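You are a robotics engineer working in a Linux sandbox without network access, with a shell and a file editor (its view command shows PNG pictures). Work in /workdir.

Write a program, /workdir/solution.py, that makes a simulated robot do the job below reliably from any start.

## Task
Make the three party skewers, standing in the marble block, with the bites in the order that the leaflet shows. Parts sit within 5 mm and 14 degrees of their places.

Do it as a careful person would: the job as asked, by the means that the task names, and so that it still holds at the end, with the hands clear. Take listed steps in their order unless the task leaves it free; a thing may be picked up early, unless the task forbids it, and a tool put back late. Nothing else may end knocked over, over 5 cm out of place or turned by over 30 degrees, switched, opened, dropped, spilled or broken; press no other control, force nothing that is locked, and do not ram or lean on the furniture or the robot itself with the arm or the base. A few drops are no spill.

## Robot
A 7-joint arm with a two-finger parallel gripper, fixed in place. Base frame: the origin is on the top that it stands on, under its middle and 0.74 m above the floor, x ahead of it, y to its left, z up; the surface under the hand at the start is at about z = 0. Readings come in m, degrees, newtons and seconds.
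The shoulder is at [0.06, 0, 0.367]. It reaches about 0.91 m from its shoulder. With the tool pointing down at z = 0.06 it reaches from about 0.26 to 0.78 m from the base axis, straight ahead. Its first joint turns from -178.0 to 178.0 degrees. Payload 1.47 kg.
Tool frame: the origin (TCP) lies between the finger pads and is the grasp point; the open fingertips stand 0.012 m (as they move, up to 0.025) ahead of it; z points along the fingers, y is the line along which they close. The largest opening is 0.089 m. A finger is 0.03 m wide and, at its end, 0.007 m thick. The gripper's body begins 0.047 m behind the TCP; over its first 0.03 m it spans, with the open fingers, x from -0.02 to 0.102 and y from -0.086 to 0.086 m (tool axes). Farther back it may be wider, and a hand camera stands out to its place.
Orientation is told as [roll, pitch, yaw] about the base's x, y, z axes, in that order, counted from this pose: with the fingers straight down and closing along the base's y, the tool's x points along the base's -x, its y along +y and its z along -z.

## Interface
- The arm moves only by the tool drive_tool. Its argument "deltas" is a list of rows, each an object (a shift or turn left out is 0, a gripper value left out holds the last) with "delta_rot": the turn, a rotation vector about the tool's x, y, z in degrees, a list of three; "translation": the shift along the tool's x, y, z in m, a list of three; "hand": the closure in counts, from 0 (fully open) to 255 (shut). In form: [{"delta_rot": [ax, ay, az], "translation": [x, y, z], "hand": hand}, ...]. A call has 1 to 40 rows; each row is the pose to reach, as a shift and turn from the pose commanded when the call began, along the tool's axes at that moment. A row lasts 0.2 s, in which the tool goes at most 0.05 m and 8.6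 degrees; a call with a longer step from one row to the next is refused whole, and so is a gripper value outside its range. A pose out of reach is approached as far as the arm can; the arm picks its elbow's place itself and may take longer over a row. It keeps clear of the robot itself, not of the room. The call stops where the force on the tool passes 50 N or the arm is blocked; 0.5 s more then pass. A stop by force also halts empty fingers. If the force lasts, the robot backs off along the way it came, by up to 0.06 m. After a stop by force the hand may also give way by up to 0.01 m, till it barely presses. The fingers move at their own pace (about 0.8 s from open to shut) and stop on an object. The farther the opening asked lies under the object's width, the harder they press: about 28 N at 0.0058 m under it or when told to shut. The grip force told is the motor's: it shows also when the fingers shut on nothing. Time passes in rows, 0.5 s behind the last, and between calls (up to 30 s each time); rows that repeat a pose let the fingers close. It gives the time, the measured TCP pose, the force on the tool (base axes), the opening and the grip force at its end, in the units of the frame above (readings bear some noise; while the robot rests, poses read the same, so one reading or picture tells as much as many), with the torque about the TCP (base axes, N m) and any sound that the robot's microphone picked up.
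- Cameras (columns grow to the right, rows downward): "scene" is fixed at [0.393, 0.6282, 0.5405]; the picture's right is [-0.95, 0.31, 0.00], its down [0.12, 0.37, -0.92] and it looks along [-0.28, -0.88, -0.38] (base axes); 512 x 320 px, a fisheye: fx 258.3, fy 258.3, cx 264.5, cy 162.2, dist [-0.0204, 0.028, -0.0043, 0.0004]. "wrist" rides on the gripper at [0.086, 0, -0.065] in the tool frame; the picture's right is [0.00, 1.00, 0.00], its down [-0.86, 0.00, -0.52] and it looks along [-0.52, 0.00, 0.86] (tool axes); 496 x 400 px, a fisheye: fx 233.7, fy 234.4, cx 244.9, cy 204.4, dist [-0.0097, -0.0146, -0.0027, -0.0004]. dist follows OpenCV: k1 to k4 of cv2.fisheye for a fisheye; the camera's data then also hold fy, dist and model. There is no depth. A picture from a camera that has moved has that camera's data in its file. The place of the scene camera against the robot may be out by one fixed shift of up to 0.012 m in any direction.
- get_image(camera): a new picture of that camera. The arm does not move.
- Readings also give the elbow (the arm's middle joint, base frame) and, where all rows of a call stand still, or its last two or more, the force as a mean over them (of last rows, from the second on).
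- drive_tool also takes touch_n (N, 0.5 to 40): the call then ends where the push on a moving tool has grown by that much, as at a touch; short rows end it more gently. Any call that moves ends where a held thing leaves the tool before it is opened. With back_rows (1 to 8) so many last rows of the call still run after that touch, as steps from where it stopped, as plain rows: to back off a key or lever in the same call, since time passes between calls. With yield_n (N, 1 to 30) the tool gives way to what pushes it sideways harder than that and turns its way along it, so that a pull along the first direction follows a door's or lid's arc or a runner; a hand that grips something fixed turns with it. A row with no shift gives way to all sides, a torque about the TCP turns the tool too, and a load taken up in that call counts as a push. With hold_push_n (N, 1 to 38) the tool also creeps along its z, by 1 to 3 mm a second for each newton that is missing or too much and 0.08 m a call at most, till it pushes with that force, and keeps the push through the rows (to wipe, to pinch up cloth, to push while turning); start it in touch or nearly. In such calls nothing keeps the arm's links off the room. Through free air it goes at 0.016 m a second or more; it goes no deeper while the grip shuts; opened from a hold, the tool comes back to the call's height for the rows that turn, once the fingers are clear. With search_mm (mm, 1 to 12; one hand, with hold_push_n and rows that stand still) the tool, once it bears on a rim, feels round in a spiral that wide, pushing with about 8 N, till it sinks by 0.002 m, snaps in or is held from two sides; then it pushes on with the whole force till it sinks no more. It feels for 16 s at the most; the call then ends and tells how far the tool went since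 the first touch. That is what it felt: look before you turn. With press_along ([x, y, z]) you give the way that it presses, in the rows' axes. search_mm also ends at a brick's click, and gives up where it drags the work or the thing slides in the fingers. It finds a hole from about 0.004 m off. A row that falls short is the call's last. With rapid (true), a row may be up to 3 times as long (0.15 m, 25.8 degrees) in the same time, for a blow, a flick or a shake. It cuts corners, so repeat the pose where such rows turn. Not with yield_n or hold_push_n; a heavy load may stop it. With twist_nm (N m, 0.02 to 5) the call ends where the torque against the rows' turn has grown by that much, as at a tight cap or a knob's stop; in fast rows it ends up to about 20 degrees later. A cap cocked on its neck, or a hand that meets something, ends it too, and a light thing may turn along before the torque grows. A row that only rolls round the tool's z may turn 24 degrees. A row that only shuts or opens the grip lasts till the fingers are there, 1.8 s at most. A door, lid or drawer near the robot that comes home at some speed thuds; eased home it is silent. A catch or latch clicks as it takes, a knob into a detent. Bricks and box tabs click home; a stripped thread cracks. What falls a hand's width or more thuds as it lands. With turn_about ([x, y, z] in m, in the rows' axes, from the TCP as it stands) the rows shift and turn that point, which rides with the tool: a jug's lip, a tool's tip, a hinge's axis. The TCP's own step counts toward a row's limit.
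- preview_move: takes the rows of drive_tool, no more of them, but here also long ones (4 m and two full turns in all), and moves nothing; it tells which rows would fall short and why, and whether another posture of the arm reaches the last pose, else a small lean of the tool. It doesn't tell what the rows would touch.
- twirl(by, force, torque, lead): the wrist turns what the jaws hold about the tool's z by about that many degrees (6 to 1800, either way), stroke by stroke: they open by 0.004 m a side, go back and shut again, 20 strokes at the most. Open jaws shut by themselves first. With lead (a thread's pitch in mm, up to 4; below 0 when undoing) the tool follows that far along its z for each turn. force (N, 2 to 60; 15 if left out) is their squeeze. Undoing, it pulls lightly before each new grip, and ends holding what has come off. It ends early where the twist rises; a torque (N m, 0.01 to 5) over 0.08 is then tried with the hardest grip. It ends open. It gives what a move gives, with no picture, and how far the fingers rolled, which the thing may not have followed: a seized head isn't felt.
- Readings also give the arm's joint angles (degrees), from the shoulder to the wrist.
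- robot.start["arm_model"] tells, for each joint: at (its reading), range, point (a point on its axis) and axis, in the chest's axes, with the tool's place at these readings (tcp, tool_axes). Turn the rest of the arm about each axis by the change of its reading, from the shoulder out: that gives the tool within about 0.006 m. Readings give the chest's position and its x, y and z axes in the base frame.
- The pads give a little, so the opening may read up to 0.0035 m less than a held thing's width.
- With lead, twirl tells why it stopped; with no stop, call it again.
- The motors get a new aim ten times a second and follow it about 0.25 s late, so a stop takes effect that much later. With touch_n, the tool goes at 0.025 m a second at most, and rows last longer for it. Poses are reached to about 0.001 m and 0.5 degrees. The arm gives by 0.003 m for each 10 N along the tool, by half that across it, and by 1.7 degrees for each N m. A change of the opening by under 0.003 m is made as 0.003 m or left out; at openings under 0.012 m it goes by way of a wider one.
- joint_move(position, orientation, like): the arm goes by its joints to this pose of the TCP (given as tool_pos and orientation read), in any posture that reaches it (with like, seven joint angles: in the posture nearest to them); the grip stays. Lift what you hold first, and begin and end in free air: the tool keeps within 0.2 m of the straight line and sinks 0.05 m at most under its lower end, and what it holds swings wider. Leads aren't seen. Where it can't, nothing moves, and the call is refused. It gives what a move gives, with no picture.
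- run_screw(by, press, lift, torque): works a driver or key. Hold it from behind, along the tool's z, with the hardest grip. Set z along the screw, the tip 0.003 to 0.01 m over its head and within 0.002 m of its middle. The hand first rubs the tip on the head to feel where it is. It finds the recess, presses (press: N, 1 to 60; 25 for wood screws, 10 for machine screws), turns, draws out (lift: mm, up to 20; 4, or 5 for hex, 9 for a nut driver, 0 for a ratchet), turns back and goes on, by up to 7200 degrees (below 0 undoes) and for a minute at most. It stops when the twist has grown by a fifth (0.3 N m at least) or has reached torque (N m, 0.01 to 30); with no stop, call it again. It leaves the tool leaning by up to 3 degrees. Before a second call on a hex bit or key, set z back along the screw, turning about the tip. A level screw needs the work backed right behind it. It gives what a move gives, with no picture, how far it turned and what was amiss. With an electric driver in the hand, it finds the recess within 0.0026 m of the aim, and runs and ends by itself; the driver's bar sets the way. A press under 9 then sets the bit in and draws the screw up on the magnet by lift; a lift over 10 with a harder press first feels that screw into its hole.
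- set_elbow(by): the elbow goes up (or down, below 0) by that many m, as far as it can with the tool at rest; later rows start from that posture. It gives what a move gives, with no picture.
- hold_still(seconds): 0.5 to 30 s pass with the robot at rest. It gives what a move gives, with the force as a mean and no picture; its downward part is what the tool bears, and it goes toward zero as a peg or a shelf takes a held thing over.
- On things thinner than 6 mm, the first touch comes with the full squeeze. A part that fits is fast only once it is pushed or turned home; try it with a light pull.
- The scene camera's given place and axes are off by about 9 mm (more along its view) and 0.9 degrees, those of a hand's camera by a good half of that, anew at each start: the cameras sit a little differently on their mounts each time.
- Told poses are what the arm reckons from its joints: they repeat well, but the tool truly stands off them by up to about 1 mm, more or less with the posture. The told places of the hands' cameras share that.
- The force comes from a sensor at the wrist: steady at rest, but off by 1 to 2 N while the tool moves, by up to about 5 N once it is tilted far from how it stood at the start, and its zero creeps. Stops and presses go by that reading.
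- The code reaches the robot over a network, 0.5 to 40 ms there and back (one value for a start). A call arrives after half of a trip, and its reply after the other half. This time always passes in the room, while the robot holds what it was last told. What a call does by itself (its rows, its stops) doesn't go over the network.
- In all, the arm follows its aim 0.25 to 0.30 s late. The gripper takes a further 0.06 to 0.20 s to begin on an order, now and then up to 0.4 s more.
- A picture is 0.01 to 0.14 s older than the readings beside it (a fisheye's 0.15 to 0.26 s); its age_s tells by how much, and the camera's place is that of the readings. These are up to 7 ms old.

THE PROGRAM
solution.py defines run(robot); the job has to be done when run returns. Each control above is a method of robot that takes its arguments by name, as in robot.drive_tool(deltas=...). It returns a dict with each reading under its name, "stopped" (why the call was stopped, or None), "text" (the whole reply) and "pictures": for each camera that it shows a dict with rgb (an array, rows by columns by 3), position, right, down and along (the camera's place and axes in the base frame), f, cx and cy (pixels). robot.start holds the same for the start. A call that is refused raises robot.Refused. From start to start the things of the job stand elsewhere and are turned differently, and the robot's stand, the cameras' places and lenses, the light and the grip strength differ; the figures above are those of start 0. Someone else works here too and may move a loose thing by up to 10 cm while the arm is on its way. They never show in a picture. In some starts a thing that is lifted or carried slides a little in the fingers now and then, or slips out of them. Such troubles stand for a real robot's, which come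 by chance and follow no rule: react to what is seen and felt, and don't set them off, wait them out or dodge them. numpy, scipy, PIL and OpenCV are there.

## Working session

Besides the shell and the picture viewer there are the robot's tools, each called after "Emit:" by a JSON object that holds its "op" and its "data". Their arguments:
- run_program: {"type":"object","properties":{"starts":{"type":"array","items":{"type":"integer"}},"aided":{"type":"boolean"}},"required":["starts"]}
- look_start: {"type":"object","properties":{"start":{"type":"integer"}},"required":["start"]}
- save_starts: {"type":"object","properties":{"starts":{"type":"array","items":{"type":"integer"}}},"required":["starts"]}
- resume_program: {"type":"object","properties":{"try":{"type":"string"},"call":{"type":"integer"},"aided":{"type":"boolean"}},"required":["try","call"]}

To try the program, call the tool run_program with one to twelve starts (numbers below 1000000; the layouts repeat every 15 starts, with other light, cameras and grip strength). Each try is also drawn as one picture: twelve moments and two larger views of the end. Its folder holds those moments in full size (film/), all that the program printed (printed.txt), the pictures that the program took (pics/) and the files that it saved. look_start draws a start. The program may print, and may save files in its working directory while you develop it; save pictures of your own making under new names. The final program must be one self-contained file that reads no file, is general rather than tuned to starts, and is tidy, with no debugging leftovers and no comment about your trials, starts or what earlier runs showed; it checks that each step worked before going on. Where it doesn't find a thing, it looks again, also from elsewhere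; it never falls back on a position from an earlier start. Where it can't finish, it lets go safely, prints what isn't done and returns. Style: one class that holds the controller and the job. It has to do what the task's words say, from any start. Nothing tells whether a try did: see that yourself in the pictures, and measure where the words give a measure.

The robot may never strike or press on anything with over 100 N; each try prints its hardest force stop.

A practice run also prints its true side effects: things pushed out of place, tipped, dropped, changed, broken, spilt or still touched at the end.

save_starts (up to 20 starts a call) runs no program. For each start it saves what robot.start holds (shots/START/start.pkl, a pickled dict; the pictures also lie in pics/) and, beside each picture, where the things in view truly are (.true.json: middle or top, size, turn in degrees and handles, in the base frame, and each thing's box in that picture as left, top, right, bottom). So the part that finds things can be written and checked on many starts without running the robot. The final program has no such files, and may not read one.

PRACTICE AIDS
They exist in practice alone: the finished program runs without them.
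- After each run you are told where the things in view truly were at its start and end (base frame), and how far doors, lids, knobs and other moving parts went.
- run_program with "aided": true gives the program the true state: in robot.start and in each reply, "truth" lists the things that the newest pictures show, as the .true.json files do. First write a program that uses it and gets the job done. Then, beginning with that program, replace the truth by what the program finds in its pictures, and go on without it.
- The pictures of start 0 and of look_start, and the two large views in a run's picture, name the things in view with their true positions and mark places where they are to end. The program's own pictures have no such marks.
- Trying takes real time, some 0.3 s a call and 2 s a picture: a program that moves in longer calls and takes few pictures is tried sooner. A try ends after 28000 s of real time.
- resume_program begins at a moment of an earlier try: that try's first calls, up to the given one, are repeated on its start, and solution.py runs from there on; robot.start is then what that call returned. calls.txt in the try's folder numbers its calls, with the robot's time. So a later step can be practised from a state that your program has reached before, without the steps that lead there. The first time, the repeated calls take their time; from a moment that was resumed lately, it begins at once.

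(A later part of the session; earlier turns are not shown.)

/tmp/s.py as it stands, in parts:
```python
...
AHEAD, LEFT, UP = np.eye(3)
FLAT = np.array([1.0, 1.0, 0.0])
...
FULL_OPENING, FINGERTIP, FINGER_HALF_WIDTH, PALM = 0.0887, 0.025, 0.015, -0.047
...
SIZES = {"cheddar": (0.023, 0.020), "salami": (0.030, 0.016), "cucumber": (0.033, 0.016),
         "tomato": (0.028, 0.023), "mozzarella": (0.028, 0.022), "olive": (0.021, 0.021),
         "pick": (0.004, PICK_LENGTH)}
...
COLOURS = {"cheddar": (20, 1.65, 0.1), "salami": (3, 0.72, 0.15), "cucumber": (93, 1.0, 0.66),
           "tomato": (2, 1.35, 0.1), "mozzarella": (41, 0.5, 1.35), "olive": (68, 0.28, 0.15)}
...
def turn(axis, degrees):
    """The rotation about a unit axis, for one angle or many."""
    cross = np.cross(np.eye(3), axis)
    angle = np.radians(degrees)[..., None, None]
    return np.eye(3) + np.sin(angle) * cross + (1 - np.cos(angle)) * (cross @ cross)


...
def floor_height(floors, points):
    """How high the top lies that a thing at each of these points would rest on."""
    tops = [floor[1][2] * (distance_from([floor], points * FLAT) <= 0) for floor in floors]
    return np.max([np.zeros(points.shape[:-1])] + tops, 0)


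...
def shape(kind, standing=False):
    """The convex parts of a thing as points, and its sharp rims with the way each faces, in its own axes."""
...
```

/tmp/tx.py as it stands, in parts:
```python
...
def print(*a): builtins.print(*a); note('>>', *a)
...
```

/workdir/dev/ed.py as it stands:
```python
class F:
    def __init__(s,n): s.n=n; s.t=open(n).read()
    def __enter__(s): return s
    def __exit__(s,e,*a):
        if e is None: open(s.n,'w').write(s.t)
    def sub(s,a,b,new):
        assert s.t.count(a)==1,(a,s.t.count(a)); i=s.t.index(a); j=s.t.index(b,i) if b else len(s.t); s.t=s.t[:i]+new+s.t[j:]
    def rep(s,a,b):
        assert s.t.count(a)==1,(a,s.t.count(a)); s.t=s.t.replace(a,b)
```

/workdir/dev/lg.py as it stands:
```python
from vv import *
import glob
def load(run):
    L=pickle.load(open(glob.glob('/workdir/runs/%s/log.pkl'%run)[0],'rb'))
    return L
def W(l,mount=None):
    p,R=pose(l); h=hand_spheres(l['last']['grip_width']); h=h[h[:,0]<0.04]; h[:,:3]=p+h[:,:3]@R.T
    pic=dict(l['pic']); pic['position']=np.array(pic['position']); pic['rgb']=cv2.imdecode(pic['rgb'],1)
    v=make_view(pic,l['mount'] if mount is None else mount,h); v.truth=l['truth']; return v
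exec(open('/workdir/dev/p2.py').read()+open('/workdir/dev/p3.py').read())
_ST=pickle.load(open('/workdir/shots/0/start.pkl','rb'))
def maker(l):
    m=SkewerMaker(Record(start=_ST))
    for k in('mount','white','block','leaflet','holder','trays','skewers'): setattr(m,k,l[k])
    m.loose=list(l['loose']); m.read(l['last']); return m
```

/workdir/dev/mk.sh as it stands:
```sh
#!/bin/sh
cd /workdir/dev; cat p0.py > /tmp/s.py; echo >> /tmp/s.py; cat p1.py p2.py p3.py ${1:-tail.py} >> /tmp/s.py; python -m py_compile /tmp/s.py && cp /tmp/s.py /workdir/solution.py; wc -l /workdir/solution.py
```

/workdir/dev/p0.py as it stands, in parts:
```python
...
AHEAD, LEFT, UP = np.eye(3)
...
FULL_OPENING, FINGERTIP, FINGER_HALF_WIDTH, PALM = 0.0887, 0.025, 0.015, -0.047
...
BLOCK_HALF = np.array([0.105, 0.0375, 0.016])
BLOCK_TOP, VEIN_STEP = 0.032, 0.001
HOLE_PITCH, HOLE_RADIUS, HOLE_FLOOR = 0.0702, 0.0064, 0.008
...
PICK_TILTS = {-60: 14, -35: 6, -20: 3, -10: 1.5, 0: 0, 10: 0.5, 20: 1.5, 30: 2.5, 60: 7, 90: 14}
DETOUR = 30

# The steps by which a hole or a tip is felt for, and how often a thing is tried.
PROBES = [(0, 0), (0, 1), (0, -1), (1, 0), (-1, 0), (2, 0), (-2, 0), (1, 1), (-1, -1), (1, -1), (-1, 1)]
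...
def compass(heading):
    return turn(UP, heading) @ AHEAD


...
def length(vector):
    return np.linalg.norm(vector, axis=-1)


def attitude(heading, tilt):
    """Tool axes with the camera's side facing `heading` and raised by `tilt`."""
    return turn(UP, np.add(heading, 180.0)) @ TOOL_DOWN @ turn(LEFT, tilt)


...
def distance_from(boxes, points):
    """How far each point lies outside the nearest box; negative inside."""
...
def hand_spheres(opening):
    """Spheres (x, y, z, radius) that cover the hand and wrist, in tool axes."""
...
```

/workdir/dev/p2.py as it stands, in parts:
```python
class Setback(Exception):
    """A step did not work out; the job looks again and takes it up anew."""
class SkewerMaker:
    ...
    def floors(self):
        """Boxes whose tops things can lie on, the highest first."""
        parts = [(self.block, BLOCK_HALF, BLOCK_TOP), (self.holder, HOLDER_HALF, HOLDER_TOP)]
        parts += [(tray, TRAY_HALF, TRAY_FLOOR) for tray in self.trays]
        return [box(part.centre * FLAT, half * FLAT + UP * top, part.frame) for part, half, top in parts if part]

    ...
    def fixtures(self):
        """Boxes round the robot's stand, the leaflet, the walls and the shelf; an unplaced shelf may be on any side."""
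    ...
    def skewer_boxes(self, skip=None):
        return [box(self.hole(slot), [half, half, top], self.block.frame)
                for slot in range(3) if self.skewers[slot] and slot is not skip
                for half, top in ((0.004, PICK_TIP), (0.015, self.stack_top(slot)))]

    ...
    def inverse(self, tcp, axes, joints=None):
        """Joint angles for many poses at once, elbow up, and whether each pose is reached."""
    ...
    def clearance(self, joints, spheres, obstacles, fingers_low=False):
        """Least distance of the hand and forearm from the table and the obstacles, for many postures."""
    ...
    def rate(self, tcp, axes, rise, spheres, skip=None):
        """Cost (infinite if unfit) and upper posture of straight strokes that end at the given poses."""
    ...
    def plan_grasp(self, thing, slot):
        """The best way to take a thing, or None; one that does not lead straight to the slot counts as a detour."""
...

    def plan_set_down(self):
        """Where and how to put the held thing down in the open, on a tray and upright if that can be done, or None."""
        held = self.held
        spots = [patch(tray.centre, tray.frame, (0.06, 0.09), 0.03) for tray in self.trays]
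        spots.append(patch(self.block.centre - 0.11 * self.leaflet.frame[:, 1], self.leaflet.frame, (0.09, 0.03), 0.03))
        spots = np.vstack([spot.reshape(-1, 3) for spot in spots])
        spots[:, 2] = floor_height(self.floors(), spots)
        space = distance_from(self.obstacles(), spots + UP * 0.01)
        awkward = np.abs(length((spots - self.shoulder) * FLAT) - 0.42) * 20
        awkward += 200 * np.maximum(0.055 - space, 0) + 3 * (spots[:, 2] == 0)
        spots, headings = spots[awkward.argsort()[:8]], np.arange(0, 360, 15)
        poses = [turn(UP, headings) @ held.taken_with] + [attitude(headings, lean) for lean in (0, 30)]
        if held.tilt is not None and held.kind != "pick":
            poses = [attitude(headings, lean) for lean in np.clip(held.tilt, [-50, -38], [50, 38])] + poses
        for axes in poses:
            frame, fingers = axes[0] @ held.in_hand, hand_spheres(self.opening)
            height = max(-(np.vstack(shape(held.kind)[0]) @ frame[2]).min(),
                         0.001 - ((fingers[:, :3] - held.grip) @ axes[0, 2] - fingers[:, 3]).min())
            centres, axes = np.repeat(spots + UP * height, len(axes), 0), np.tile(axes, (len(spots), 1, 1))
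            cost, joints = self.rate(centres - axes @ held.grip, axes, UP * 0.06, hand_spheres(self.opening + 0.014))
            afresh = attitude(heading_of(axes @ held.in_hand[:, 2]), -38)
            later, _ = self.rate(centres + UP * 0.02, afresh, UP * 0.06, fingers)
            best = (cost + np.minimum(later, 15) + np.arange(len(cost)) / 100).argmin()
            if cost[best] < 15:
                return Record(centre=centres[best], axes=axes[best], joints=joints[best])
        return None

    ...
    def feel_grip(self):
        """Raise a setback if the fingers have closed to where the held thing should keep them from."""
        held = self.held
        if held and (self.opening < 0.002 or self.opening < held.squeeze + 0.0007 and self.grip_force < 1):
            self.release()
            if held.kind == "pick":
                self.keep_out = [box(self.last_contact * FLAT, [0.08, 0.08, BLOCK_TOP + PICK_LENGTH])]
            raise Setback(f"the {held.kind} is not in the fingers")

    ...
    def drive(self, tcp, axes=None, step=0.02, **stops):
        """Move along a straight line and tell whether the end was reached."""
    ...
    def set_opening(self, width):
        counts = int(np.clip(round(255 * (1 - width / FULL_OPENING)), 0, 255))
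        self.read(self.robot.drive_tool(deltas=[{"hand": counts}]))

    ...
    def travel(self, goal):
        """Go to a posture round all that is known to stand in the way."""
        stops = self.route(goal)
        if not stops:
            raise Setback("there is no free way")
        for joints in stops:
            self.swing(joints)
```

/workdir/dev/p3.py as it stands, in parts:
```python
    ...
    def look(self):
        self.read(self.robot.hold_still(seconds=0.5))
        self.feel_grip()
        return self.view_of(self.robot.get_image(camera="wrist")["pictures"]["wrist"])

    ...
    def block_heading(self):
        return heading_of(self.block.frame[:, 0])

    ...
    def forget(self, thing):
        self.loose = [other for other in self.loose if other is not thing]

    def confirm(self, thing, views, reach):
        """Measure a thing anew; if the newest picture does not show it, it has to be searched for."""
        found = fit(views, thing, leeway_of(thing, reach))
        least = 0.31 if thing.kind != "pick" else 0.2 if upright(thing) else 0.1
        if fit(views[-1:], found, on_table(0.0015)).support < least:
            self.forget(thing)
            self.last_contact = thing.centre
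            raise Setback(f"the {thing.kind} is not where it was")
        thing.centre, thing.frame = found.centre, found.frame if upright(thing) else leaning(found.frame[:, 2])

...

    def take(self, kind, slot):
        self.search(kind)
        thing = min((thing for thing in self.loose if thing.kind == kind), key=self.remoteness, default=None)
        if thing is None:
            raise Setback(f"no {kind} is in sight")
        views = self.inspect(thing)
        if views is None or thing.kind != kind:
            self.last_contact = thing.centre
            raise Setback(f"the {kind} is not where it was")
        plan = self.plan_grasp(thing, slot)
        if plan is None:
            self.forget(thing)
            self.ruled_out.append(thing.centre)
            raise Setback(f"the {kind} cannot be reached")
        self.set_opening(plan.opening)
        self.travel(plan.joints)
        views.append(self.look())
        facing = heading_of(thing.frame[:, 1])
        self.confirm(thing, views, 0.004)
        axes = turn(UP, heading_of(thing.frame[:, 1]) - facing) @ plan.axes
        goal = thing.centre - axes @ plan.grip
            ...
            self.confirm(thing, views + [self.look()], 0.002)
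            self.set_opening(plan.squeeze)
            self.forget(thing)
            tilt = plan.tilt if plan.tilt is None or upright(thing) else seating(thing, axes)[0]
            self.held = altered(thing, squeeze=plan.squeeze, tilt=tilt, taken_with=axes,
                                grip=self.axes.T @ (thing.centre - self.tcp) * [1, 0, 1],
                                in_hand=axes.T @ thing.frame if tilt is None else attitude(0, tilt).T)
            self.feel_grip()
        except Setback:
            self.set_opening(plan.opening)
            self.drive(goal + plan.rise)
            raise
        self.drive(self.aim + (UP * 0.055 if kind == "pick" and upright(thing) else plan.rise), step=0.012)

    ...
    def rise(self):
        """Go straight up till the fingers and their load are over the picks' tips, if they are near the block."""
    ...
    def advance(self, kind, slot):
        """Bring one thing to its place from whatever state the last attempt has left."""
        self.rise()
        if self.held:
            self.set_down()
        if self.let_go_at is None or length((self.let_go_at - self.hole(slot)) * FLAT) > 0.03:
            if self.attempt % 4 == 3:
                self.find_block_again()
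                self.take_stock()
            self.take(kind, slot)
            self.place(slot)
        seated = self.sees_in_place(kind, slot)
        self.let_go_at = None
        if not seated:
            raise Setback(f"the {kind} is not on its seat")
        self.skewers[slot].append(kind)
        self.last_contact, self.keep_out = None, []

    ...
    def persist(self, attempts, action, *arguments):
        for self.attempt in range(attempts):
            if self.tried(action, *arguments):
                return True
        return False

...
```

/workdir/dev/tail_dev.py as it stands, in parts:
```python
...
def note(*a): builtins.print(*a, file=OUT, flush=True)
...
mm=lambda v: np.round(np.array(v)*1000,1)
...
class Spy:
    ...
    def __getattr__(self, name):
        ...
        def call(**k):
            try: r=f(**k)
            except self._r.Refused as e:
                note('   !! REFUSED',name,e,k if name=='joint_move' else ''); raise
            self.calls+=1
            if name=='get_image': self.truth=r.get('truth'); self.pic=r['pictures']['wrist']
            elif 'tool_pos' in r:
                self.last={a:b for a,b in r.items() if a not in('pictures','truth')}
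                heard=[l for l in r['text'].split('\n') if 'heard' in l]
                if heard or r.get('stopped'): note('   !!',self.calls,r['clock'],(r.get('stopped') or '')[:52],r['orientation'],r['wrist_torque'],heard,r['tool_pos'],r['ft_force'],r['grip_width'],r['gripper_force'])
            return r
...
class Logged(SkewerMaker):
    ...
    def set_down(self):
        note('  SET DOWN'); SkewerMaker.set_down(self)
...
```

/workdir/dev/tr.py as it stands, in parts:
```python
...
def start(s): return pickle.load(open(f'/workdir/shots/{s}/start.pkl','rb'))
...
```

```bash
cd /workdir/dev; cat > t_cov.py <<'EOF'
from lg import *
import os
def states():
    if os.path.exists('/workdir/data/states.p'): return pickle.load(open('/workdir/data/states.p','rb'))
    S={}
    for f in sorted(glob.glob('/workdir/runs/0[2-4]*/log.pkl'))[::-1]:
        run=f.split('/')[-2]; k=int(run.split('start')[1])%15
        if k in S: continue
        L=load(run); l=[l for l in L if l['holder'] is not None and hasattr(l['leaflet'],'frame')]
        if l:
            l=dict(l[0]); l['pic']=None; l['loose']=[]; S[k]=l
    pickle.dump(S,open('/workdir/data/states.p','wb')); return S
RECIPE=[['pick','cucumber','mozzarella','tomato','olive'],['pick','salami','cheddar','cucumber','tomato'],['pick','cheddar','salami','mozzarella','olive']]
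def scene(k,kind,along,across,n=(4,3,3),lean=0,yaw=0):
    m=maker(states()[k]); m.skewers=[RECIPE[s][:n[s]] for s in range(3)]; m.loose=[]
    c=m.block.centre+m.block.frame@[along,across,0]; c[2]=floor_height(m.floors(),c)+SIZES[kind][1 if lean==0 else 0]/2
    b=Record(kind=kind,centre=c,frame=m.block.frame@turn(UP,yaw)@turn(LEFT,lean),likeness=1); m.loose=[b]
    return m,b
if __name__=='__main__':
    S=states(); print(sorted(S))
    for k in eval(sys.argv[1]):
        t0=time.time(); m=maker(S[k]); print('layout',k,mm if 0 else m.block.centre,round(m.block_heading()),'to leaflet',((m.leaflet.centre-m.block.centre)@m.block.frame*1000).round())
        for across in (75,56,34,26,18,9,0,-9,-18,-26,-34,-56,-75):
            row=[]
            for along in (-96,-85,-70,-55,-44,-35,-26,-15,0):
                m,b=scene(k,sys.argv[2],along/1000,across/1000)
                if min(np.hypot(along-h,across) for h in(-70,0,70))<23: row.append('   .'); continue
                p=m.plan_grasp(b,1); row.append('%4.0f'%p.cost if p else '   X')
            print('%4d'%across,''.join(row),flush=True)
        print(time.time()-t0)
EOF
timeout 560 python t_cov.py "[4]" cucumber
```

```text
[0, 1, 2, 3, 4, 5, 6, 7, 8, 9, 10, 11, 12, 13, 14]
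layout 4 [ 0.45 -0.05 -0.  ] -72 to leaflet [-76. 165.   4.]
  75    9   9   9   9   8   8   8   8   8
  56   12  23  20  20  20  20  20  20  20
  34    9   9  19  19  19  20  19  16  16
  26    9  10  19  21  36  33  36  21  19
  18   10  11   .   X   X   X   X   X   .
   9   19   .   .   .   X   X   X   .   .
   0   19   .   .   .  49   X   X   .   .
  -9   19   .   .   .   X   X   X   .   .
 -18   12  14   .   X   X   X   X   X   .
 -26   11  14  20  24  34  34  34  28  19
 -34   11  13  15  21  20  20  20  20  14
 -56   16  25  24  24  24  22  22  22  23
 -75   22  14  12  11  11  10  10  10  10
171.3183307647705
```

```bash
cd /workdir/runs; for d in 0[2-4]*_start*; do n=$(grep -c "is not in the fingers" $d/printed.txt 2>/dev/null); [ "$n" != "0" ] && [ -n "$n" ] && echo "$d: $(grep -h 'Setback\|not done' $d/printed.txt | sed 's/Setback: //; s/ is not in the fingers/!/; s/the //g; s/ is not where it was/~/; s/is not on its seat/-seat/' | uniq | tr '\n' ';' | cut -c1-170)"; done; ls -d 0[2-4]*_start* | wc -l; grep -h "plan " 0[1-4]*/out.txt | grep -v "plan pick" | awk '{gsub(/[\[\]]/," "); if ($5>0.03) print}' | head -20
```

```text
021_start200: cheddar!;
021_start206: cheddar!;tomato~;
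021_start208: cucumber!;cucumber cannot be reached;Skewer 2: not done, it lacks cucumber, tomato;
021_start211: arm was blocked; commanded pose is now measured one;salami~;cucumber!;
023_start211: salami~;cucumber!;
024_start201: cucumber!;cucumber -seat;salami!;cheddar!;mozzarella!;mozzarella -seat;mozzarella cannot be reached;mozzarella -seat;mozzarella cannot be reached;no mozzarella is in sigh
024_start208: pick!;pick cannot be reached;pick~;pick cannot be reached;cheddar!;cheddar cannot be reached;cheddar!;cheddar cannot be reached;mozzarella!;there is no free way;salami!;n
028_start220: cheddar!;
029_start215: pick!;
031_start302: cheddar!;tomato~;
031_start303: views of block disagree;salami!;
031_start304: pick!;cucumber!;
031_start310: cucumber!;cucumber -seat;
033_start1515: salami!;
033_start2716: salami!;
033_start5118: pick!;mozzarella!;
033_start6319: pick does not go in;cheddar!;
035_start6319: salami~;cheddar!;
039_start212: pick!;pick -seat;pick does not go into its hole;
042_start211: pick!;
042_start6319: pick!;pick does not go in;
044_start409: pick!;cheddar!;cucumber!;cucumber -seat;cucumber cannot be reached;no cucumber is in sight;cucumber cannot be reached;no cucumber is in sight;cucumber cannot be reached;S
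044_start412: cheddar~;cheddar!;
119
  plan cheddar  0.527  0.2704 0.042   (-20, 'lean -20', array( -7. ,  0. , 24.3 ), 21.3)
  plan cheddar  0.5272 0.2703 0.042   (-20, 'lean -20', array( -7. ,  0. , 24.3 ), 22.9)
  plan cheddar  0.5275 0.2704 0.042   (-20, 'lean -20', array(  4.8,  0. , 20.  ), 15.0)
  plan cheddar  0.5244 0.2725 0.042   None
  plan salami  0.4541 0.2733 0.04    None
  plan salami  0.4487 0.2796 0.04    None
```

```bash
cd /workdir/dev; cmp p2.py old/p2_044.py; cmp p3.py old/p3_044.py; python - <<'EOF'
from ed import F
with F('p2.py') as f:
    f.rep('''    def plan_set_down(self):''','''    def plan_push(self, bite):
        """A stroke of the shut fingers that slides a bite from between the skewers to the block's edge, or None."""
        sides, slants, leans = np.array(list(product((1, -1), range(-48, 49, 8), PUSH_LEANS))).T
        headings = self.block_heading() + 90 * sides + slants
        ways, axes = compass(headings), attitude(headings, leans)
        lacks = BLOCK_HALF[1] - 0.007 - sides * ((bite.centre - self.block.centre) @ self.block.frame[:, 1])
        runs = ways * (lacks / np.cos(np.radians(slants)))[:, None]
        rises = BLOCK_TOP + 0.003 + FINGER_HALF_WIDTH * axes[:, 2, 0] - bite.centre[2]
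        nearest = (np.vstack(shape(bite.kind)[0]) @ bite.frame.T @ axes[:, :, 2].T).min(0)
        behind = (rises * axes[:, 2, 2] - nearest) / axes[:, 2, 0]
        touches = bite.centre + np.outer(rises, UP) - ways * behind[:, None] - FINGERTIP * axes[:, :, 2]
        starts, backs = touches - 0.008 * ways, -0.06 * axes[:, :, 2]
        cost, joints = self.rate(starts, axes, backs, hand_spheres(0), bite)
        cost += self.rate(touches + runs, axes, starts - touches - runs, hand_spheres(0), bite)[0]
        room = distance_from(self.skewer_boxes(), np.linspace(bite.centre, bite.centre + runs))
        cost += np.where((lacks > 0.004) & (room.min(0) > np.minimum(room[0], 0.013) - 0.002), 0, np.inf)
        cost += 200 * length(runs) + np.abs(slants) / 10 + (60 - leans) / 10
        best = cost.argmin()
        plan = Record(joints=joints[best], axes=axes[best], start=starts[best], back=backs[best], run=runs[best],
                      end=touches[best] + runs[best], cost=cost[best], slant=slants[best], lean=leans[best], side=sides[best])
        return plan if np.isfinite(cost[best]) else None

    def plan_set_down(self):''')
with F('p0.py') as f:
    f.rep('DETOUR = 30\n','DETOUR = 30\nPUSH_LEANS = (38, 45, 52, 60, 68)\n')
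EOF
cat > t_push.py <<'EOF'
from t_cov import *
S=states()
for k in eval(sys.argv[1]):
    t0=time.time(); m=maker(S[k]); print('layout',k,m.block.centre,round(m.block_heading()))
    for across in (24,18,9,0,-9,-18,-24):
        row=[]
        for along in (-62,-55,-44,-35,-26,-15,15,26,35,44,55):
            m,b=scene(k,sys.argv[2],along/1000,across/1000)
            if min(np.hypot(along-h,across) for h in(-70,0,70))<23: row.append('        .'); continue
            p=m.plan_push(b); row.append(' %s%2d/%3d '%('+' if p.side>0 else '-',p.lean,p.slant) if p else '        X')
        print('%4d'%across,''.join(row),flush=True)
    print(time.time()-t0)
EOF
timeout 560 python t_push.py "[4,0,8]" cucumber
```

```text
layout 4 [ 0.45 -0.05 -0.  ] -72
  24         X        X        X        X        X        X        X        X        X        X        X
  18         .        X        X        X        X        X        X        X        X        X        X
   9         .        .        X        X        X        .        .        X        X        X        .
   0         .        .        X        X        X        .        .        X        X        X        .
  -9         .        .        X        X        X        .        .        X        X        X        .
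 -18         .        X        X        X        X        X        X        X        X        X        X
 -24         X        X        X        X        X        X        X        X        X        X        X
7.1162049770355225
layout 0 [ 0.28  0.36 -0.  ] -100
  24         X        X        X +68/  0         X        X        X        X +60/  0         X        X
  18         .        X        X +68/  0         X        X        X        X +60/  0         X        X
   9         .        .        X +68/  0         X        .        .        X +60/  0         X        .
   0         .        .        X +68/  0         X        .        .        X +60/  0         X        .
  -9         .        .        X +68/  0         X        .        .        X +60/  0         X        .
 -18         .        X        X +68/  0         X        X        X        X +60/  0         X        X
 -24         X        X        X +68/  0         X        X        X        X +60/  0         X        X
9.710437059402466
layout 8 [ 0.29  0.15 -0.  ] -114
  24         X        X        X        X        X        X        X        X        X        X        X
  18         .        X        X        X        X        X        X        X        X        X        X
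   9         .        .        X        X        X        .        .        X        X        X        .
   0         .        .        X        X        X        .        .        X        X        X        .
  -9         .        .        X        X        X        .        .        X        X        X        .
 -18         .        X        X        X        X        X        X        X        X        X        X
 -24         X        X        X        X        X        X        X        X        X        X        X
7.840126037597656
```

```bash
cd /workdir/dev; cat > t_push2.py <<'EOF'
from t_cov import *
S=states()
for k in range(15):
    m,b=scene(k,'cucumber',-0.035,0.0); row=[]
    for side in (1,-1):
        for lean in (30,38,45,52,60,68):
            h=m.block_heading()+90*side; ax=attitude(np.array([h]),lean); way=compass(h)
            out=''
            for fwd in (-0.03,0.012):
                tip=b.centre*FLAT+way*fwd+UP*(BLOCK_TOP+0.003+0.015*ax[0,2,0]); tcp=tip-FINGERTIP*ax[:,:,2]
                J,ok=m.inverse(tcp,ax); mar=np.minimum(J-m.joint_range[:,0],m.joint_range[:,1]-J).min()
                sp=hand_spheres(0)
                g1=m.clearance(J,sp,m.fixtures(),True)[0]; g2=m.clearance(J,sp,m.skewer_boxes(),True)[0]
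                out+='R' if not ok[0] else 'M' if mar<6 or J[0,3]<25 else 'F' if g1<0.0005 else 'S' if g2<0.0005 else 'o'
            row.append(out)
        row.append('|')
    print('%2d'%k,m.block.centre[:2],'%4d'%m.block_heading(),' '.join(row))
print(m.joint_range.T)
EOF
python t_push2.py
```

```text
 0 [0.28 0.36] -100 oS oS oS oS oo oo | oS oS oS FS FF FF |
 1 [ 0.28 -0.14] -105 RM RR RR RR RR RR | RR RR RR RR RR RR |
 2 [ 0.42 -0.06]  -34 oS oS MM MM RR RR | oS oS oS oS oo Fo |
 3 [0.44 0.08] -140 oS oS oS oS oo oM | oS oS oS oS Fo FF |
 4 [ 0.45 -0.05]  -72 oS RS RS RR RR RR | MM MM MM MM MM FM |
 5 [ 0.53 -0.01]  -43 oS oS oS MS MM RR | oS FS FF FF FF RF |
 6 [0.46 0.28]   -6 oS oS oS oS MM RR | oS oS oS FS FF RF |
 7 [ 0.42 -0.05]  -43 oS oS MM RR RR RR | oS oS oS FS Fo FF |
 8 [0.29 0.15] -113 oS oS MM RR RR RR | oS oS oS FS FF FF |
 9 [ 0.44 -0.06]  -60 oS MM RR RR RR RR | oS oS oS oS Fo FF |
10 [ 0.44 -0.07]  -51 oS oS MM RR RR RR | oS oS oS FS Fo FF |
11 [ 0.47 -0.09]  -55 oS oS MM RM RR RR | oS oS oS FS FF FF |
12 [ 0.28 -0.33] -102 oS oS MM RR RR RR | oS oS oS FS FF FF |
13 [0.25 0.36]  -86 oS oS oS oS oo oM | oS oS oS oS Fo FF |
14 [ 0.46 -0.09]  -59 oS oS MM RR RR RR | oS oS oS FS Fo FF |
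[[-175. -116. -175.   -3. -175.  -95. -175.]
 [ 175.  118.  175.  181.  175.  178.  175.]]
```

```bash
cd /workdir/dev; cp old/p0_044.py p0.py; cp old/p2_044.py p2.py; python - <<'EOF'
from ed import F
with F('p2.py') as f:
    f.rep('''    def plan_set_down(self):''','''    def plan_push(self, bite):
        """A stroke of the shut fingers through a gap between the skewers that slides a bite to the block's edge."""
        frame, hand = self.block.frame, hand_spheres(0)
        along, across, _ = (bite.centre - self.block.centre) @ frame
        sides, rolls, swings, tilts = np.array(list(product((1, -1), range(-36, 37, 6), (0, 180), (-8, 0, 8)))).T
        ways, axes = np.outer(sides, frame[:, 1]), frame @ turn(AHEAD, rolls) @ attitude(swings, tilts)
        spheres = hand[:, :3] @ axes.swapaxes(1, 2)
        heights = BLOCK_TOP + 0.003 - (spheres[..., 2] - hand[:, 3]).min(1)
        level = spheres[..., 2] + heights[:, None] - hand[:, 3] / 2 < 2 * bite.centre[2] - BLOCK_TOP
        leads = (np.einsum("nij,nj->ni", spheres, ways) + hand[:, 3] - ~level).max(1) + SIZES[bite.kind][0] / 2
        gap = self.block.centre + frame @ [np.sign(along) * HOLE_PITCH / 2, across, 0]
        touches = gap - ways * leads[:, None] + np.outer(heights, UP) - np.outer(axes[:, :, 2] @ frame[:, 0], frame[:, 0]) * 0.0
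        runs = ways * (BLOCK_HALF[1] - 0.007 - sides * across)[:, None]
        starts, ends, backs = touches - 0.006 * ways, touches + runs, -0.06 * axes[:, :, 2]
        cost, joints = self.rate(starts, axes, backs, hand, bite)
        cost += self.rate(ends, axes, starts - ends, hand, bite)[0] + 200 * length(runs)
        room = distance_from(self.skewer_boxes(), np.linspace(bite.centre, bite.centre + runs))
        cost[room.min(0) < np.minimum(room[0], 0.01) - 0.002] = np.inf
        best = cost.argmin()
        plan = Record(joints=joints[best], axes=axes[best], start=starts[best], back=backs[best], run=runs[best],
                      end=ends[best], cost=cost[best], slant=tilts[best], lean=rolls[best], side=sides[best])
        return plan if np.isfinite(cost[best]) else None

    def plan_set_down(self):''')
EOF
sed -i "s/' %s%2d\/%3d '/' %s%3d\/%2d '/" t_push.py
timeout 560 python t_push.py "[4,0,8,1]" cucumber
```

```text
layout 4 [ 0.45 -0.05 -0.  ] -72
  24  +-36/ 0  +-36/ 0  --30/ 0  --30/ 0  --36/ 0  +-36/ 0  +-30/ 0  +-30/ 0  +-30/ 0  +-30/ 0  +-30/ 0 
  18         . + 24/ 0  --36/ 0  --36/ 0  --36/ 0  + 24/ 0  +-30/ 0  +-30/ 0  --24/ 0  +-36/ 0  +-36/ 0 
   9         .        . --30/ 0  --30/ 0  --30/ 0         .        . +-36/ 0  --24/ 0  --24/ 0         .
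   0         .        . --36/ 0  --30/ 0  --30/ 0         .        . --24/ 0  --24/ 0  --24/ 0         .
  -9         .        . --36/ 0  --36/ 0  --36/ 0         .        . --24/ 0  --24/ 0  --24/ 0         .
 -18         . --30/ 0  --30/ 0  --30/ 0  --30/ 0  --30/ 0  --36/ 0  --24/ 0  --36/ 0  --36/ 0  --36/ 0 
 -24  --30/ 0  --30/ 0  --30/ 0  --30/ 0  --30/ 0  --30/ 0  --24/ 0  --24/ 0  --24/ 0  --24/ 0  --24/ 0 
11.610354661941528
layout 0 [ 0.28  0.36 -0.  ] -100
  24  + 36/ 0  +-36/ 0  --36/ 0  --36/ 0  --36/ 0  + 36/ 0  +-30/ 0  +-30/ 0  +-30/ 0  +-30/ 0  +-30/ 0 
  18         . + 30/ 0  + 30/ 0  + 30/ 0  + 30/ 0  + 30/ 0  +-30/ 0  --24/ 0  --36/ 0  --36/ 0  +-30/ 0 
   9         .        . + 30/ 0  + 30/ 0  + 30/ 0         .        . +-36/ 0  +-36/ 0  +-36/ 0         .
   0         .        . --30/ 0  --30/ 0  --30/ 0         .        . --30/ 0  --30/ 0  --30/ 0         .
  -9         .        . --30/ 0  --30/ 0  --30/ 0         .        . --30/ 0  --24/ 0  --24/ 0         .
 -18         . --30/ 0  --30/ 0  --30/ 0  --30/ 0  --30/ 0  --24/ 0  --24/ 0  + 24/ 0  + 24/ 0  --24/ 0 
 -24  --30/ 0  --30/ 0  --30/ 0  + 30/ 0  + 30/ 0  --30/ 0  --24/ 0  --24/ 0  --24/ 0  --24/ 0  --24/ 0 
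11.727410078048706
layout 8 [ 0.29  0.15 -0.  ] -114
  24  +-36/ 0  +-36/ 0  +-36/ 0  +-36/ 0  +-36/ 0  +-36/ 0  +-36/ 0  +-30/ 0  --36/ 0  +-36/ 0  +-36/ 0 
  18         . + 36/ 0  + 36/ 0  + 36/ 0  --36/ 0  + 30/ 0  +-36/ 0  --36/ 0  --36/ 0  --36/ 0  +-36/ 0 
   9         .        . + 36/ 0  + 36/ 0  + 36/ 0         .        . --30/ 0  --24/ 0  --24/ 0         .
   0         .        . --24/ 0  --36/ 0  --24/ 0         .        . --36/ 0  --30/ 0  --36/ 0         .
  -9         .        . --36/ 0  --36/ 0  --36/ 0         .        . --36/ 0  --36/ 0  --36/ 0         .
 -18         . --36/ 0  + 30/ 0  --36/ 0  --24/ 0  --24/ 0  --36/ 0  --36/ 0  --36/ 0  --36/ 0  --24/ 0 
 -24  --36/ 0  --36/ 0  --36/ 0  --30/ 0  --36/ 0  --24/ 0  --30/ 0  --30/ 0  --30/ 0  --30/ 0  --30/ 0 
11.055471658706665
layout 1 [ 0.28 -0.14 -0.  ] -106
  24  +-36/ 0  +-36/ 0  --36/ 0  --36/ 0  --36/ 0  +-36/ 0  +-36/ 0  --30/ 0  --30/ 0  +-30/ 0  +-30/ 0 
  18         .        X --36/ 0  --36/ 0  --36/ 0         X +-36/ 0  --30/ 0  --30/ 0  --24/ 0  +-36/ 0 
   9         .        . --30/ 0  --30/ 0  --30/ 0         .        . --24/ 0  --24/ 0  --24/ 0         .
   0         .        . --30/ 0  --36/ 0  --36/ 0         .        . --36/ 0  --36/ 0  --30/ 0         .
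  -9         .        . --30/ 0  --36/ 0  --36/ 0         .        . --36/ 0  --36/ 0  --36/ 0         .
 -18         . --36/ 0  --36/ 0  --30/ 0  --30/ 0  --30/ 0  --30/ 0  --30/ 0  --30/ 0  --30/ 0  --30/ 0 
 -24  --36/ 0  --36/ 0  --36/ 0  --36/ 0  --36/ 0  --36/ 0  --36/ 0  --36/ 0  --36/ 0  --36/ 0  --36/ 0 
10.110800981521606
```

```bash
cd /workdir/dev; python - <<'EOF'
from ed import F
with F('p2.py') as f:
    f.sub('''    def plan_push(self, bite):''','''    def plan_set_down(self):''','''    def plan_push(self, bite):
        """A stroke of the shut fingers between two skewers that slides a bite there to the block's edge, or None."""
        frame, hand = self.block.frame, hand_spheres(0)
        along, across, up = (bite.centre - self.block.centre) @ frame
        if bite.kind == "pick" or abs(along) > HOLE_PITCH or up < BLOCK_TOP:
            return None
        sides, rolls, swings = np.array(list(product((1, -1), range(-36, 37, 6), (0, 180)))).T
        ways, axes = np.outer(sides, frame[:, 1]), frame @ turn(AHEAD, rolls) @ attitude(swings, 0)
        spheres, radii = hand[:, :3] @ axes.swapaxes(1, 2), hand[:, 3]
        heights = BLOCK_TOP + 0.0035 - (spheres[..., 2] - radii).min(1)
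        low_enough = spheres[..., 2] + heights[:, None] - radii / 2 < 2 * up - BLOCK_TOP
        leads = np.where(low_enough, np.einsum("nij,nj->ni", spheres, ways) + radii, -1).max(1)
        gap = self.block.centre + frame @ [np.copysign(HOLE_PITCH / 2, along), across, 0]
        touches = gap - ways * (leads + SIZES[bite.kind][0] / 2)[:, None] + np.outer(heights, UP)
        runs = BLOCK_HALF[1] - 0.007 - sides * across
        shifts, rises = ways * runs[:, None], -0.06 * axes[:, :, 2]
        starts, ends = touches - 0.006 * ways, touches + shifts
        cost, joints = self.rate(starts, axes, rises, hand, bite)
        cost += self.rate(ends, axes, starts - ends, hand, bite)[0] + 600 * runs
        room = distance_from(self.skewer_boxes(), np.linspace(bite.centre, bite.centre + shifts))
        cost[(runs < 0.004) | (room.min(0) < np.minimum(room[0], 0.01) - 0.002)] = np.inf
        best = cost.argmin()
        plan = Record(joints=joints[best], start=starts[best], end=ends[best], rise=rises[best], shift=shifts[best])
        return plan if np.isfinite(cost[best]) else None

''')
with F('p3.py') as f:
    f.rep('''    def take(self, kind, slot):''','''    def push_clear(self, bite, views):
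        """Slide a bite out from between the skewers, and tell whether there was a way to try that."""
        plan = self.plan_push(bite)
        if plan is None:
            return False
        self.set_opening(0)
        self.travel(plan.joints)
        self.confirm(bite, views + [self.look()], 0.003)
        if self.drive(plan.start, step=0.005, touch_n=3):
            self.drive(plan.end, step=0.003, touch_n=3)
            bite.centre = bite.centre + plan.shift + self.aim - plan.end
            self.drive(plan.start, step=0.006)
        self.drive(plan.start + plan.rise)
        self.set_opening(FULL_OPENING / 3)
        return True

    def take(self, kind, slot):''')
    f.rep('''        if plan is None:
            self.forget(thing)
''','''        if plan is None and self.push_clear(thing, views):
            raise Setback(f"the {kind} lay too close to the skewers")
        if plan is None:
            self.forget(thing)
''')
EOF
cat > t_push.py <<'EOF'
from t_cov import *
S=states()
for k in eval(sys.argv[1]):
    t0=time.time(); m=maker(S[k]); rows=[]
    for across in (20,10,0,-10,-20):
        row=''
        for along in (-55,-44,-35,-26,-15,15,26,35,44,55):
            m,b=scene(k,sys.argv[2],along/1000,across/1000)
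            if min(np.hypot(along-h,across) for h in(-70,0,70))<23: row+='.'; continue
            p=m.plan_push(b); row+=('+' if p.shift@m.block.frame[:,1]>0 else '-') if p else 'X'
        rows.append(row)
    g=[]
    for across in (30,-30):
        for along in (-35,22,48):
            m,b=scene(k,sys.argv[2],along/1000,across/1000); p=m.plan_grasp(b,1); g.append('%.0f'%p.cost if p else 'X')
    print('%2d'%k,' '.join(rows),' '.join(g),flush=True)
EOF
timeout 560 python t_push.py "range(15)" cucumber
```

```text
 0 ++++++++++ .+++..+++. .---..---. .---..---. ---------- 24 16 17 22 19 18
 1 ++++++++++ .---..+++. .---..---. .---..---. ---------- 25 20 20 X X X
 2 ++++++++++ .+++..+++. .---..---. .---..---. ---------- 22 17 16 26 18 20
 3 ++++++++++ .+++..+++. .---..---. .---..---. ---------- 20 16 18 24 22 19
 4 ++++++++++ .+++..+++. .---..---. .---..---. ---------- 25 20 20 26 22 25
 5 ++++++++++ .+++..+++. .+++..---. .---..---. ---------- 24 24 24 26 18 19
 6 ++++++++++ .+++..+++. .---..---. .---..---. ---------- 24 17 16 26 18 19
 7 ++++++++++ .+++..+++. .---..---. .---..---. ---------- 24 18 16 27 19 21
 8 ++++++++++ .+++..+++. .---..---. .---..---. ---------- 25 20 20 26 X 37
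 9 ++++++++++ .+++..+++. .---..---. .---..---. ---------- 24 20 17 27 21 24
10 ++++++++++ .+++..+++. .---..---. .---..---. ---------- 23 18 16 27 19 22
11 ++++++++++ .+++..+++. .---..---. .---..---. ---------- 24 18 16 26 19 21
12 ++++++++++ .+++..+++. .---..---. .---..---. ---------- 25 19 16 27 19 22
13 ++++++++++ .+++..+++. .---..---. .---..---. ---------- 20 16 18 24 21 19
14 ++++++++++ .+++..+++. .---..---. .---..---. ---------- 25 19 16 27 20 22
```

```bash
cd /workdir/dev; cp tail_dev.py tail_z.py; cat >> tail_z.py <<'EOF'

_survey=Logged.survey
def survey(self):
    _survey(self)
    rnd=np.random.default_rng(int(abs(self.robot.start['pictures']['wrist']['rgb'].astype(int).sum())))
    for gap,kind in zip((-1,1),rnd.choice(list(COLOURS),2,replace=False)):
        kind=str(kind)
        while True:
            along,across=gap*rnd.uniform(10,60),rnd.uniform(-20,20)
            if min(np.hypot(along-h,across) for h in(-70,0,70))>(27 if SIZES[kind][1]<0.017 else 31): break
        def put():
            self.take(kind,1); held=self.held
            axes=self.block.frame@attitude(np.arange(0,360,15),held.tilt); c=self.block.centre+self.block.frame@[along/1000,across/1000,BLOCK_TOP+SIZES[kind][1]/2]
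            cost,J=self.rate(c-axes@held.grip,axes,UP*0.06,hand_spheres(self.opening+0.014)); b=(cost+rnd.uniform(0,2,24)).argmin()
            self.plan_set_down=lambda: Record(centre=c,axes=axes[b],joints=J[b])
            try: self.set_down()
            finally: del self.plan_set_down
            self.let_go_at=None; note('  PUT',kind,round(along),round(across),c)
            self.loose.append(Record(kind=kind,centre=c,frame=axes[b]@held.in_hand,likeness=0.9))
        self.persist(3,put)
Logged.survey=survey
_pp=Logged.plan_push
def plan_push(self,bite):
    p=_pp(self,bite); note('  PUSH',bite.kind,mm((bite.centre-self.block.centre)@self.block.frame),p and (mm(p.shift@self.block.frame),'rise',mm(p.rise@self.block.frame))); return p
Logged.plan_push=plan_push
_pg=Logged.plan_grasp
def plan_grasp(self,t,*a):
    if t.centre[2]>0.035 and t.kind!='pick': note('  ONBLOCK',t.kind,mm((t.centre-self.block.centre)@self.block.frame))
    return _pg(self,t,*a)
Logged.plan_grasp=plan_grasp
EOF
./mk.sh tail_z.py
```

```text
1759 /workdir/solution.py
```

Emit:
{"op": "run_program", "data": {"starts": [1,4,8,13], "aided": true}}

```text
start 1: the program crashed; ended at 400 s after 254 calls; force stops 0; side effects: none; picture: runs/045_start1/film.png
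truly, at the start (base frame, m): marble block middle [0.276, -0.136, 0.016], turned -106.0 degrees; party pick middle [0.369, 0.192, 0.074], turned -85.0 degrees; cucumber chunk middle [0.204, 0.119, 0.012], turned -85.0 degrees; mozzarella pearl middle [0.237, -0.424, 0.015], turned -93.0 degrees; pierced tomato middle [0.234, -0.49, 0.016], turned -93.0 degrees; queen olive middle [0.241, -0.358, 0.015], turned -93.0 degrees; party pick middle [0.374, 0.132, 0.074], turned -85.0 degrees; salami chunk middle [0.21, 0.053, 0.012], turned -85.0 degrees; cheddar cube middle [0.199, 0.184, 0.014], turned -85.0 degrees; cucumber chunk middle [0.294, 0.06, 0.012], turned -85.0 degrees; pierced tomato middle [0.331, -0.363, 0.016], turned -93.0 degrees; party pick middle [0.378, 0.072, 0.074], turned -85.0 degrees; cheddar cube middle [0.289, 0.125, 0.014], turned -85.0 degrees; salami chunk middle [0.284, 0.191, 0.012], turned -85.0 degrees; mozzarella pearl middle [0.323, -0.495, 0.015], turned -93.0 degrees; queen olive middle [0.327, -0.429, 0.015], turned -93.0 degrees
truly, at the end (base frame, m): marble block middle [0.276, -0.136, 0.016], turned -106.0 degrees; party pick middle [0.257, -0.203, 0.078], turned -176.0 degrees; cucumber chunk middle [0.204, 0.119, 0.012], turned -85.0 degrees; mozzarella pearl middle [0.26, -0.166, 0.043], turned 144.0 degrees; pierced tomato middle [0.234, -0.49, 0.016], turned -93.0 degrees; queen olive middle [0.305, -0.098, 0.043], turned 10.0 degrees; party pick middle [0.276, -0.136, 0.078], turned -160.0 degrees; salami chunk middle [0.276, -0.136, 0.056], turned -169.0 degrees; cheddar cube middle [0.199, 0.184, 0.014], turned -85.0 degrees; cucumber chunk middle [0.295, -0.067, 0.056], turned 160.0 degrees; pierced tomato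 middle [0.331, -0.363, 0.016], turned -93.0 degrees; party pick middle [0.295, -0.068, 0.078], turned -146.0 degrees; cheddar cube middle [0.257, -0.204, 0.058], turned -105.0 degrees; salami chunk middle [0.284, 0.191, 0.012], turned -85.0 degrees; mozzarella pearl middle [0.323, -0.495, 0.015], turned -93.0 degrees; queen olive middle [0.327, -0.429, 0.015], turned -93.0 degrees
Setback: the cucumber is not where it was
Traceback (most recent call last):
  File "solution.py", line 1713, in run
    try: m.work()
         ~~~~~~^^
  File "solution.py", line 1637, in work
    if len(self.skewers[slot]) == layer and not self.persist(ATTEMPTS, self.advance, orders[slot][layer], slot):
                                                ~~~~~~~~~~~~^^^^^^^^^^^^^^^^^^^^^^^^^^^^^^^^^^^^^^^^^^^^^^^^^^^
  File "solution.py", line 1627, in persist
    if self.tried(action, *arguments):
       ~~~~~~~~~~^^^^^^^^^^^^^^^^^^^^
  File "solution.py", line 1586, in tried
    action(*arguments)
    ~~~~~~^^^^^^^^^^^^
  File "solution.py", line 1710, in advance
    note('STEP',kind,slot,self.attempt); return SkewerMaker.advance(self, kind, slot)
                                                ~~~~~~~~~~~~~~~~~~~^^^^^^^^^^^^^^^^^^
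  File "solution.py", line 1601, in advance
    self.take(kind, slot)
    ~~~~~~~~~^^^^^^^^^^^^
  File "solution.py", line 1460, in take
    views = self.inspect(thing)
  File "solution.py", line 1703, in inspect
    v=SkewerMaker.inspect(self, thing); note('   inspected',v and len(v),*self.err(thing,self.robot.truth),*(['shade %.2f'%bore_shade(v,thing,thing.frame[None,:,2])[0]] if v and thing.kind!='pick' else [])); return v
                                                                          ~~~~~~~~^^^^^^^^^^^^^^^^^^^^^^^^
  File "solution.py", line 1694, in err
    return (b.kind,b.centre,'like %.2f sup %.2f lean %.0f'%(b.likeness,b.support,np.degrees(np.arccos(min(1,b.frame[2,2])))),'err',t and mm(b.centre-t['centre']),t and t['tilt'])
                                                                       ^^^^^^^^^
AttributeError: 'types.SimpleNamespace' object has no attribute 'support'

start 4: the program ran to its end; ended at 933 s after 647 calls; force stops 0; side effects: none; picture: runs/045_start4/film.png
truly, at the start (base frame, m): marble block middle [0.452, -0.052, 0.016], turned -73.0 degrees; party pick middle [0.296, 0.246, 0.074], turned -40.0 degrees; cucumber chunk middle [0.232, 0.077, 0.012], turned -40.0 degrees; mozzarella pearl middle [0.606, -0.273, 0.015], turned -40.0 degrees; pierced tomato middle [0.656, -0.316, 0.016], turned -40.0 degrees; queen olive middle [0.555, -0.231, 0.015], turned -40.0 degrees; party pick middle [0.342, 0.207, 0.074], turned -40.0 degrees; salami chunk middle [0.283, 0.035, 0.012], turned -40.0 degrees; cheddar cube middle [0.182, 0.12, 0.014], turned -40.0 degrees; cucumber chunk middle [0.337, 0.1, 0.012], turned -40.0 degrees; pierced tomato middle [0.614, -0.162, 0.016], turned -40.0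 degrees; party pick middle [0.388, 0.169, 0.074], turned -40.0 degrees; cheddar cube middle [0.287, 0.142, 0.014], turned -40.0 degrees; salami chunk middle [0.236, 0.185, 0.012], turned -40.0 degrees; mozzarella pearl middle [0.714, -0.247, 0.015], turned -40.0 degrees; queen olive middle [0.664, -0.205, 0.015], turned -40.0 degrees
truly, at the end (base frame, m): marble block middle [0.464, -0.089, 0.016], turned -73.0 degrees; party pick middle [0.484, -0.156, 0.078], turned -164.0 degrees; cucumber chunk middle [0.464, -0.089, 0.092], turned -51.0 degrees; mozzarella pearl middle [0.443, -0.022, 0.075], turned -150.0 degrees; pierced tomato middle [0.465, -0.089, 0.112], turned 6.0 degrees; queen olive middle [0.444, -0.023, 0.12], turned -38.0 degrees; party pick middle [0.464, -0.089, 0.078], turned -130.0 degrees; salami chunk middle [0.464, -0.09, 0.056], turned 20.0 degrees; cheddar cube middle [0.464, -0.088, 0.074], turned -69.0 degrees; cucumber chunk middle [0.444, -0.023, 0.056], turned -141.0 degrees; pierced tomato middle [0.444, -0.022, 0.098], turned -112.0 degrees; party pick middle [0.443, -0.022, 0.078], turned -28.0 degrees; cheddar cube middle [0.485, -0.156, 0.058], turned -163.0 degrees; salami chunk middle [0.485, -0.156, 0.076], turned -9.0 degrees; mozzarella pearl middle [0.485, -0.156, 0.095], turned 19.0 degrees; queen olive middle [0.485, -0.156, 0.117], turned -84.0 degrees
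Setback: the pick is not in the fingers
Setback: the cucumber is not in the fingers
Setback: the cucumber is not on its seat
Setback: the cheddar is not on its seat
Skewer 1: cucumber, mozzarella, tomato, olive
Skewer 2: salami, cheddar, cucumber, tomato
Skewer 3: cheddar, salami, mozzarella, olive

start 8: the program ran to its end; ended at 929 s after 596 calls; force stops 0; side effects: none; picture: runs/045_start8/film.png
truly, at the start (base frame, m): marble block middle [0.286, 0.146, 0.016], turned -114.0 degrees; party pick middle [0.362, 0.495, 0.074], turned -84.0 degrees; cucumber chunk middle [0.2, 0.416, 0.012], turned -84.0 degrees; mozzarella pearl middle [0.241, -0.127, 0.015], turned -85.0 degrees; pierced tomato middle [0.247, -0.193, 0.016], turned -85.0 degrees; queen olive middle [0.235, -0.061, 0.015], turned -85.0 degrees; party pick middle [0.368, 0.435, 0.074], turned -84.0 degrees; salami chunk middle [0.207, 0.351, 0.012], turned -84.0 degrees; cheddar cube middle [0.192, 0.482, 0.014], turned -84.0 degrees; cucumber chunk middle [0.291, 0.36, 0.012], turned -84.0 degrees; pierced tomato middle [0.325, -0.053, 0.016], turned -85.0 degrees; party pick middle [0.375, 0.376, 0.074], turned -84.0 degrees; cheddar cube middle [0.284, 0.426, 0.014], turned -84.0 degrees; salami chunk middle [0.277, 0.492, 0.012], turned -84.0 degrees; mozzarella pearl middle [0.336, -0.185, 0.015], turned -85.0 degrees; queen olive middle [0.331, -0.119, 0.015], turned -85.0 degrees
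truly, at the end (base frame, m): marble block middle [0.286, 0.146, 0.016], turned -114.0 degrees; party pick middle [0.258, 0.082, 0.078], turned -62.0 degrees; cucumber chunk middle [0.286, 0.146, 0.092], turned -107.0 degrees; mozzarella pearl middle [0.314, 0.21, 0.075], turned -21.0 degrees; pierced tomato middle [0.286, 0.146, 0.112], turned -34.0 degrees; queen olive middle [0.314, 0.21, 0.12], turned -46.0 degrees; party pick middle [0.286, 0.146, 0.078], turned -63.0 degrees; salami chunk middle [0.285, 0.146, 0.056], turned 5.0 degrees; cheddar cube middle [0.286, 0.146, 0.074], turned -113.0 degrees; cucumber chunk middle [0.313, 0.209, 0.056], turned -74.0 degrees; pierced tomato middle [0.314, 0.21, 0.098], turned -15.0 degrees; cheddar cube middle [0.258, 0.082, 0.058], turned 156.0 degrees; salami chunk middle [0.257, 0.082, 0.076], turned 131.0 degrees; mozzarella pearl middle [0.258, 0.082, 0.095], turned -34.0 degrees; queen olive middle [0.258, 0.082, 0.117], turned -33.0 degrees; party skewers leaflet middle [0.556, 0.147, 0.133], turned -92.0 degrees
Setback: the salami lay too close to the skewers
Setback: the cheddar lay too close to the skewers
Setback: the cheddar lay too close to the skewers
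Setback: the cheddar lay too close to the skewers
Setback: the cheddar lay too close to the skewers
Setback: the cheddar lay too close to the skewers
Setback: the cheddar is not where it was
Skewer 1: cucumber, mozzarella, tomato, olive
Skewer 2: salami, cheddar, cucumber, tomato
Skewer 3: cheddar, salami, mozzarella, olive

start 13: the program ran to its end; ended at 846 s after 579 calls; force stops 0; side effects: none; picture: runs/045_start13/film.png
truly, at the start (base frame, m): marble block middle [0.251, 0.359, 0.016], turned -87.0 degrees; party pick middle [0.374, 0.683, 0.074], turned -88.0 degrees; cucumber chunk middle [0.207, 0.617, 0.012], turned -88.0 degrees; mozzarella pearl middle [0.241, 0.082, 0.015], turned -81.0 degrees; pierced tomato middle [0.251, 0.017, 0.016], turned -81.0 degrees; queen olive middle [0.23, 0.147, 0.015], turned -81.0 degrees; party pick middle [0.377, 0.623, 0.074], turned -88.0 degrees; salami chunk middle [0.21, 0.551, 0.012], turned -88.0 degrees; cheddar cube middle [0.204, 0.683, 0.014], turned -88.0 degrees; cucumber chunk middle [0.295, 0.554, 0.012], turned -88.0 degrees; pierced tomato middle [0.319, 0.162, 0.016], turned -81.0 degrees; party pick middle [0.379, 0.564, 0.074], turned -88.0 degrees; cheddar cube middle [0.292, 0.62, 0.014], turned -88.0 degrees; salami chunk middle [0.289, 0.686, 0.012], turned -88.0 degrees; mozzarella pearl middle [0.34, 0.031, 0.015], turned -81.0 degrees; queen olive middle [0.329, 0.096, 0.015], turned -81.0 degrees
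truly, at the end (base frame, m): marble block middle [0.251, 0.359, 0.016], turned -87.0 degrees; cucumber chunk middle [0.25, 0.36, 0.092], turned -68.0 degrees; mozzarella pearl middle [0.247, 0.43, 0.075], turned -139.0 degrees; pierced tomato middle [0.251, 0.36, 0.112], turned -19.0 degrees; queen olive middle [0.247, 0.429, 0.12], turned 161.0 degrees; party pick middle [0.251, 0.359, 0.078], turned -31.0 degrees; salami chunk middle [0.251, 0.359, 0.056], turned 178.0 degrees; cheddar cube middle [0.251, 0.36, 0.074], turned 3.0 degrees; cucumber chunk middle [0.248, 0.43, 0.056], turned 159.0 degrees; pierced tomato middle [0.247, 0.43, 0.098], turned -149.0 degrees; party pick middle [0.247, 0.429, 0.078], turned -34.0 degrees; cheddar cube middle [0.255, 0.29, 0.058], turned 3.0 degrees; salami chunk middle [0.254, 0.29, 0.076], turned -9.0 degrees; mozzarella pearl middle [0.255, 0.29, 0.095], turned -19.0 degrees; queen olive middle [0.254, 0.29, 0.117], turned -32.0 degrees; pick tray middle [0.277, 0.619, 0.009], turned -88.0 degrees
Setback: the cucumber is not in the fingers
Setback: the cucumber is not on its seat
Setback: the salami lay too close to the skewers
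Skewer 1: cucumber, mozzarella, tomato, olive
Skewer 2: salami, cheddar, cucumber, tomato
Skewer 3: cheddar, salami, mozzarella, olive
```

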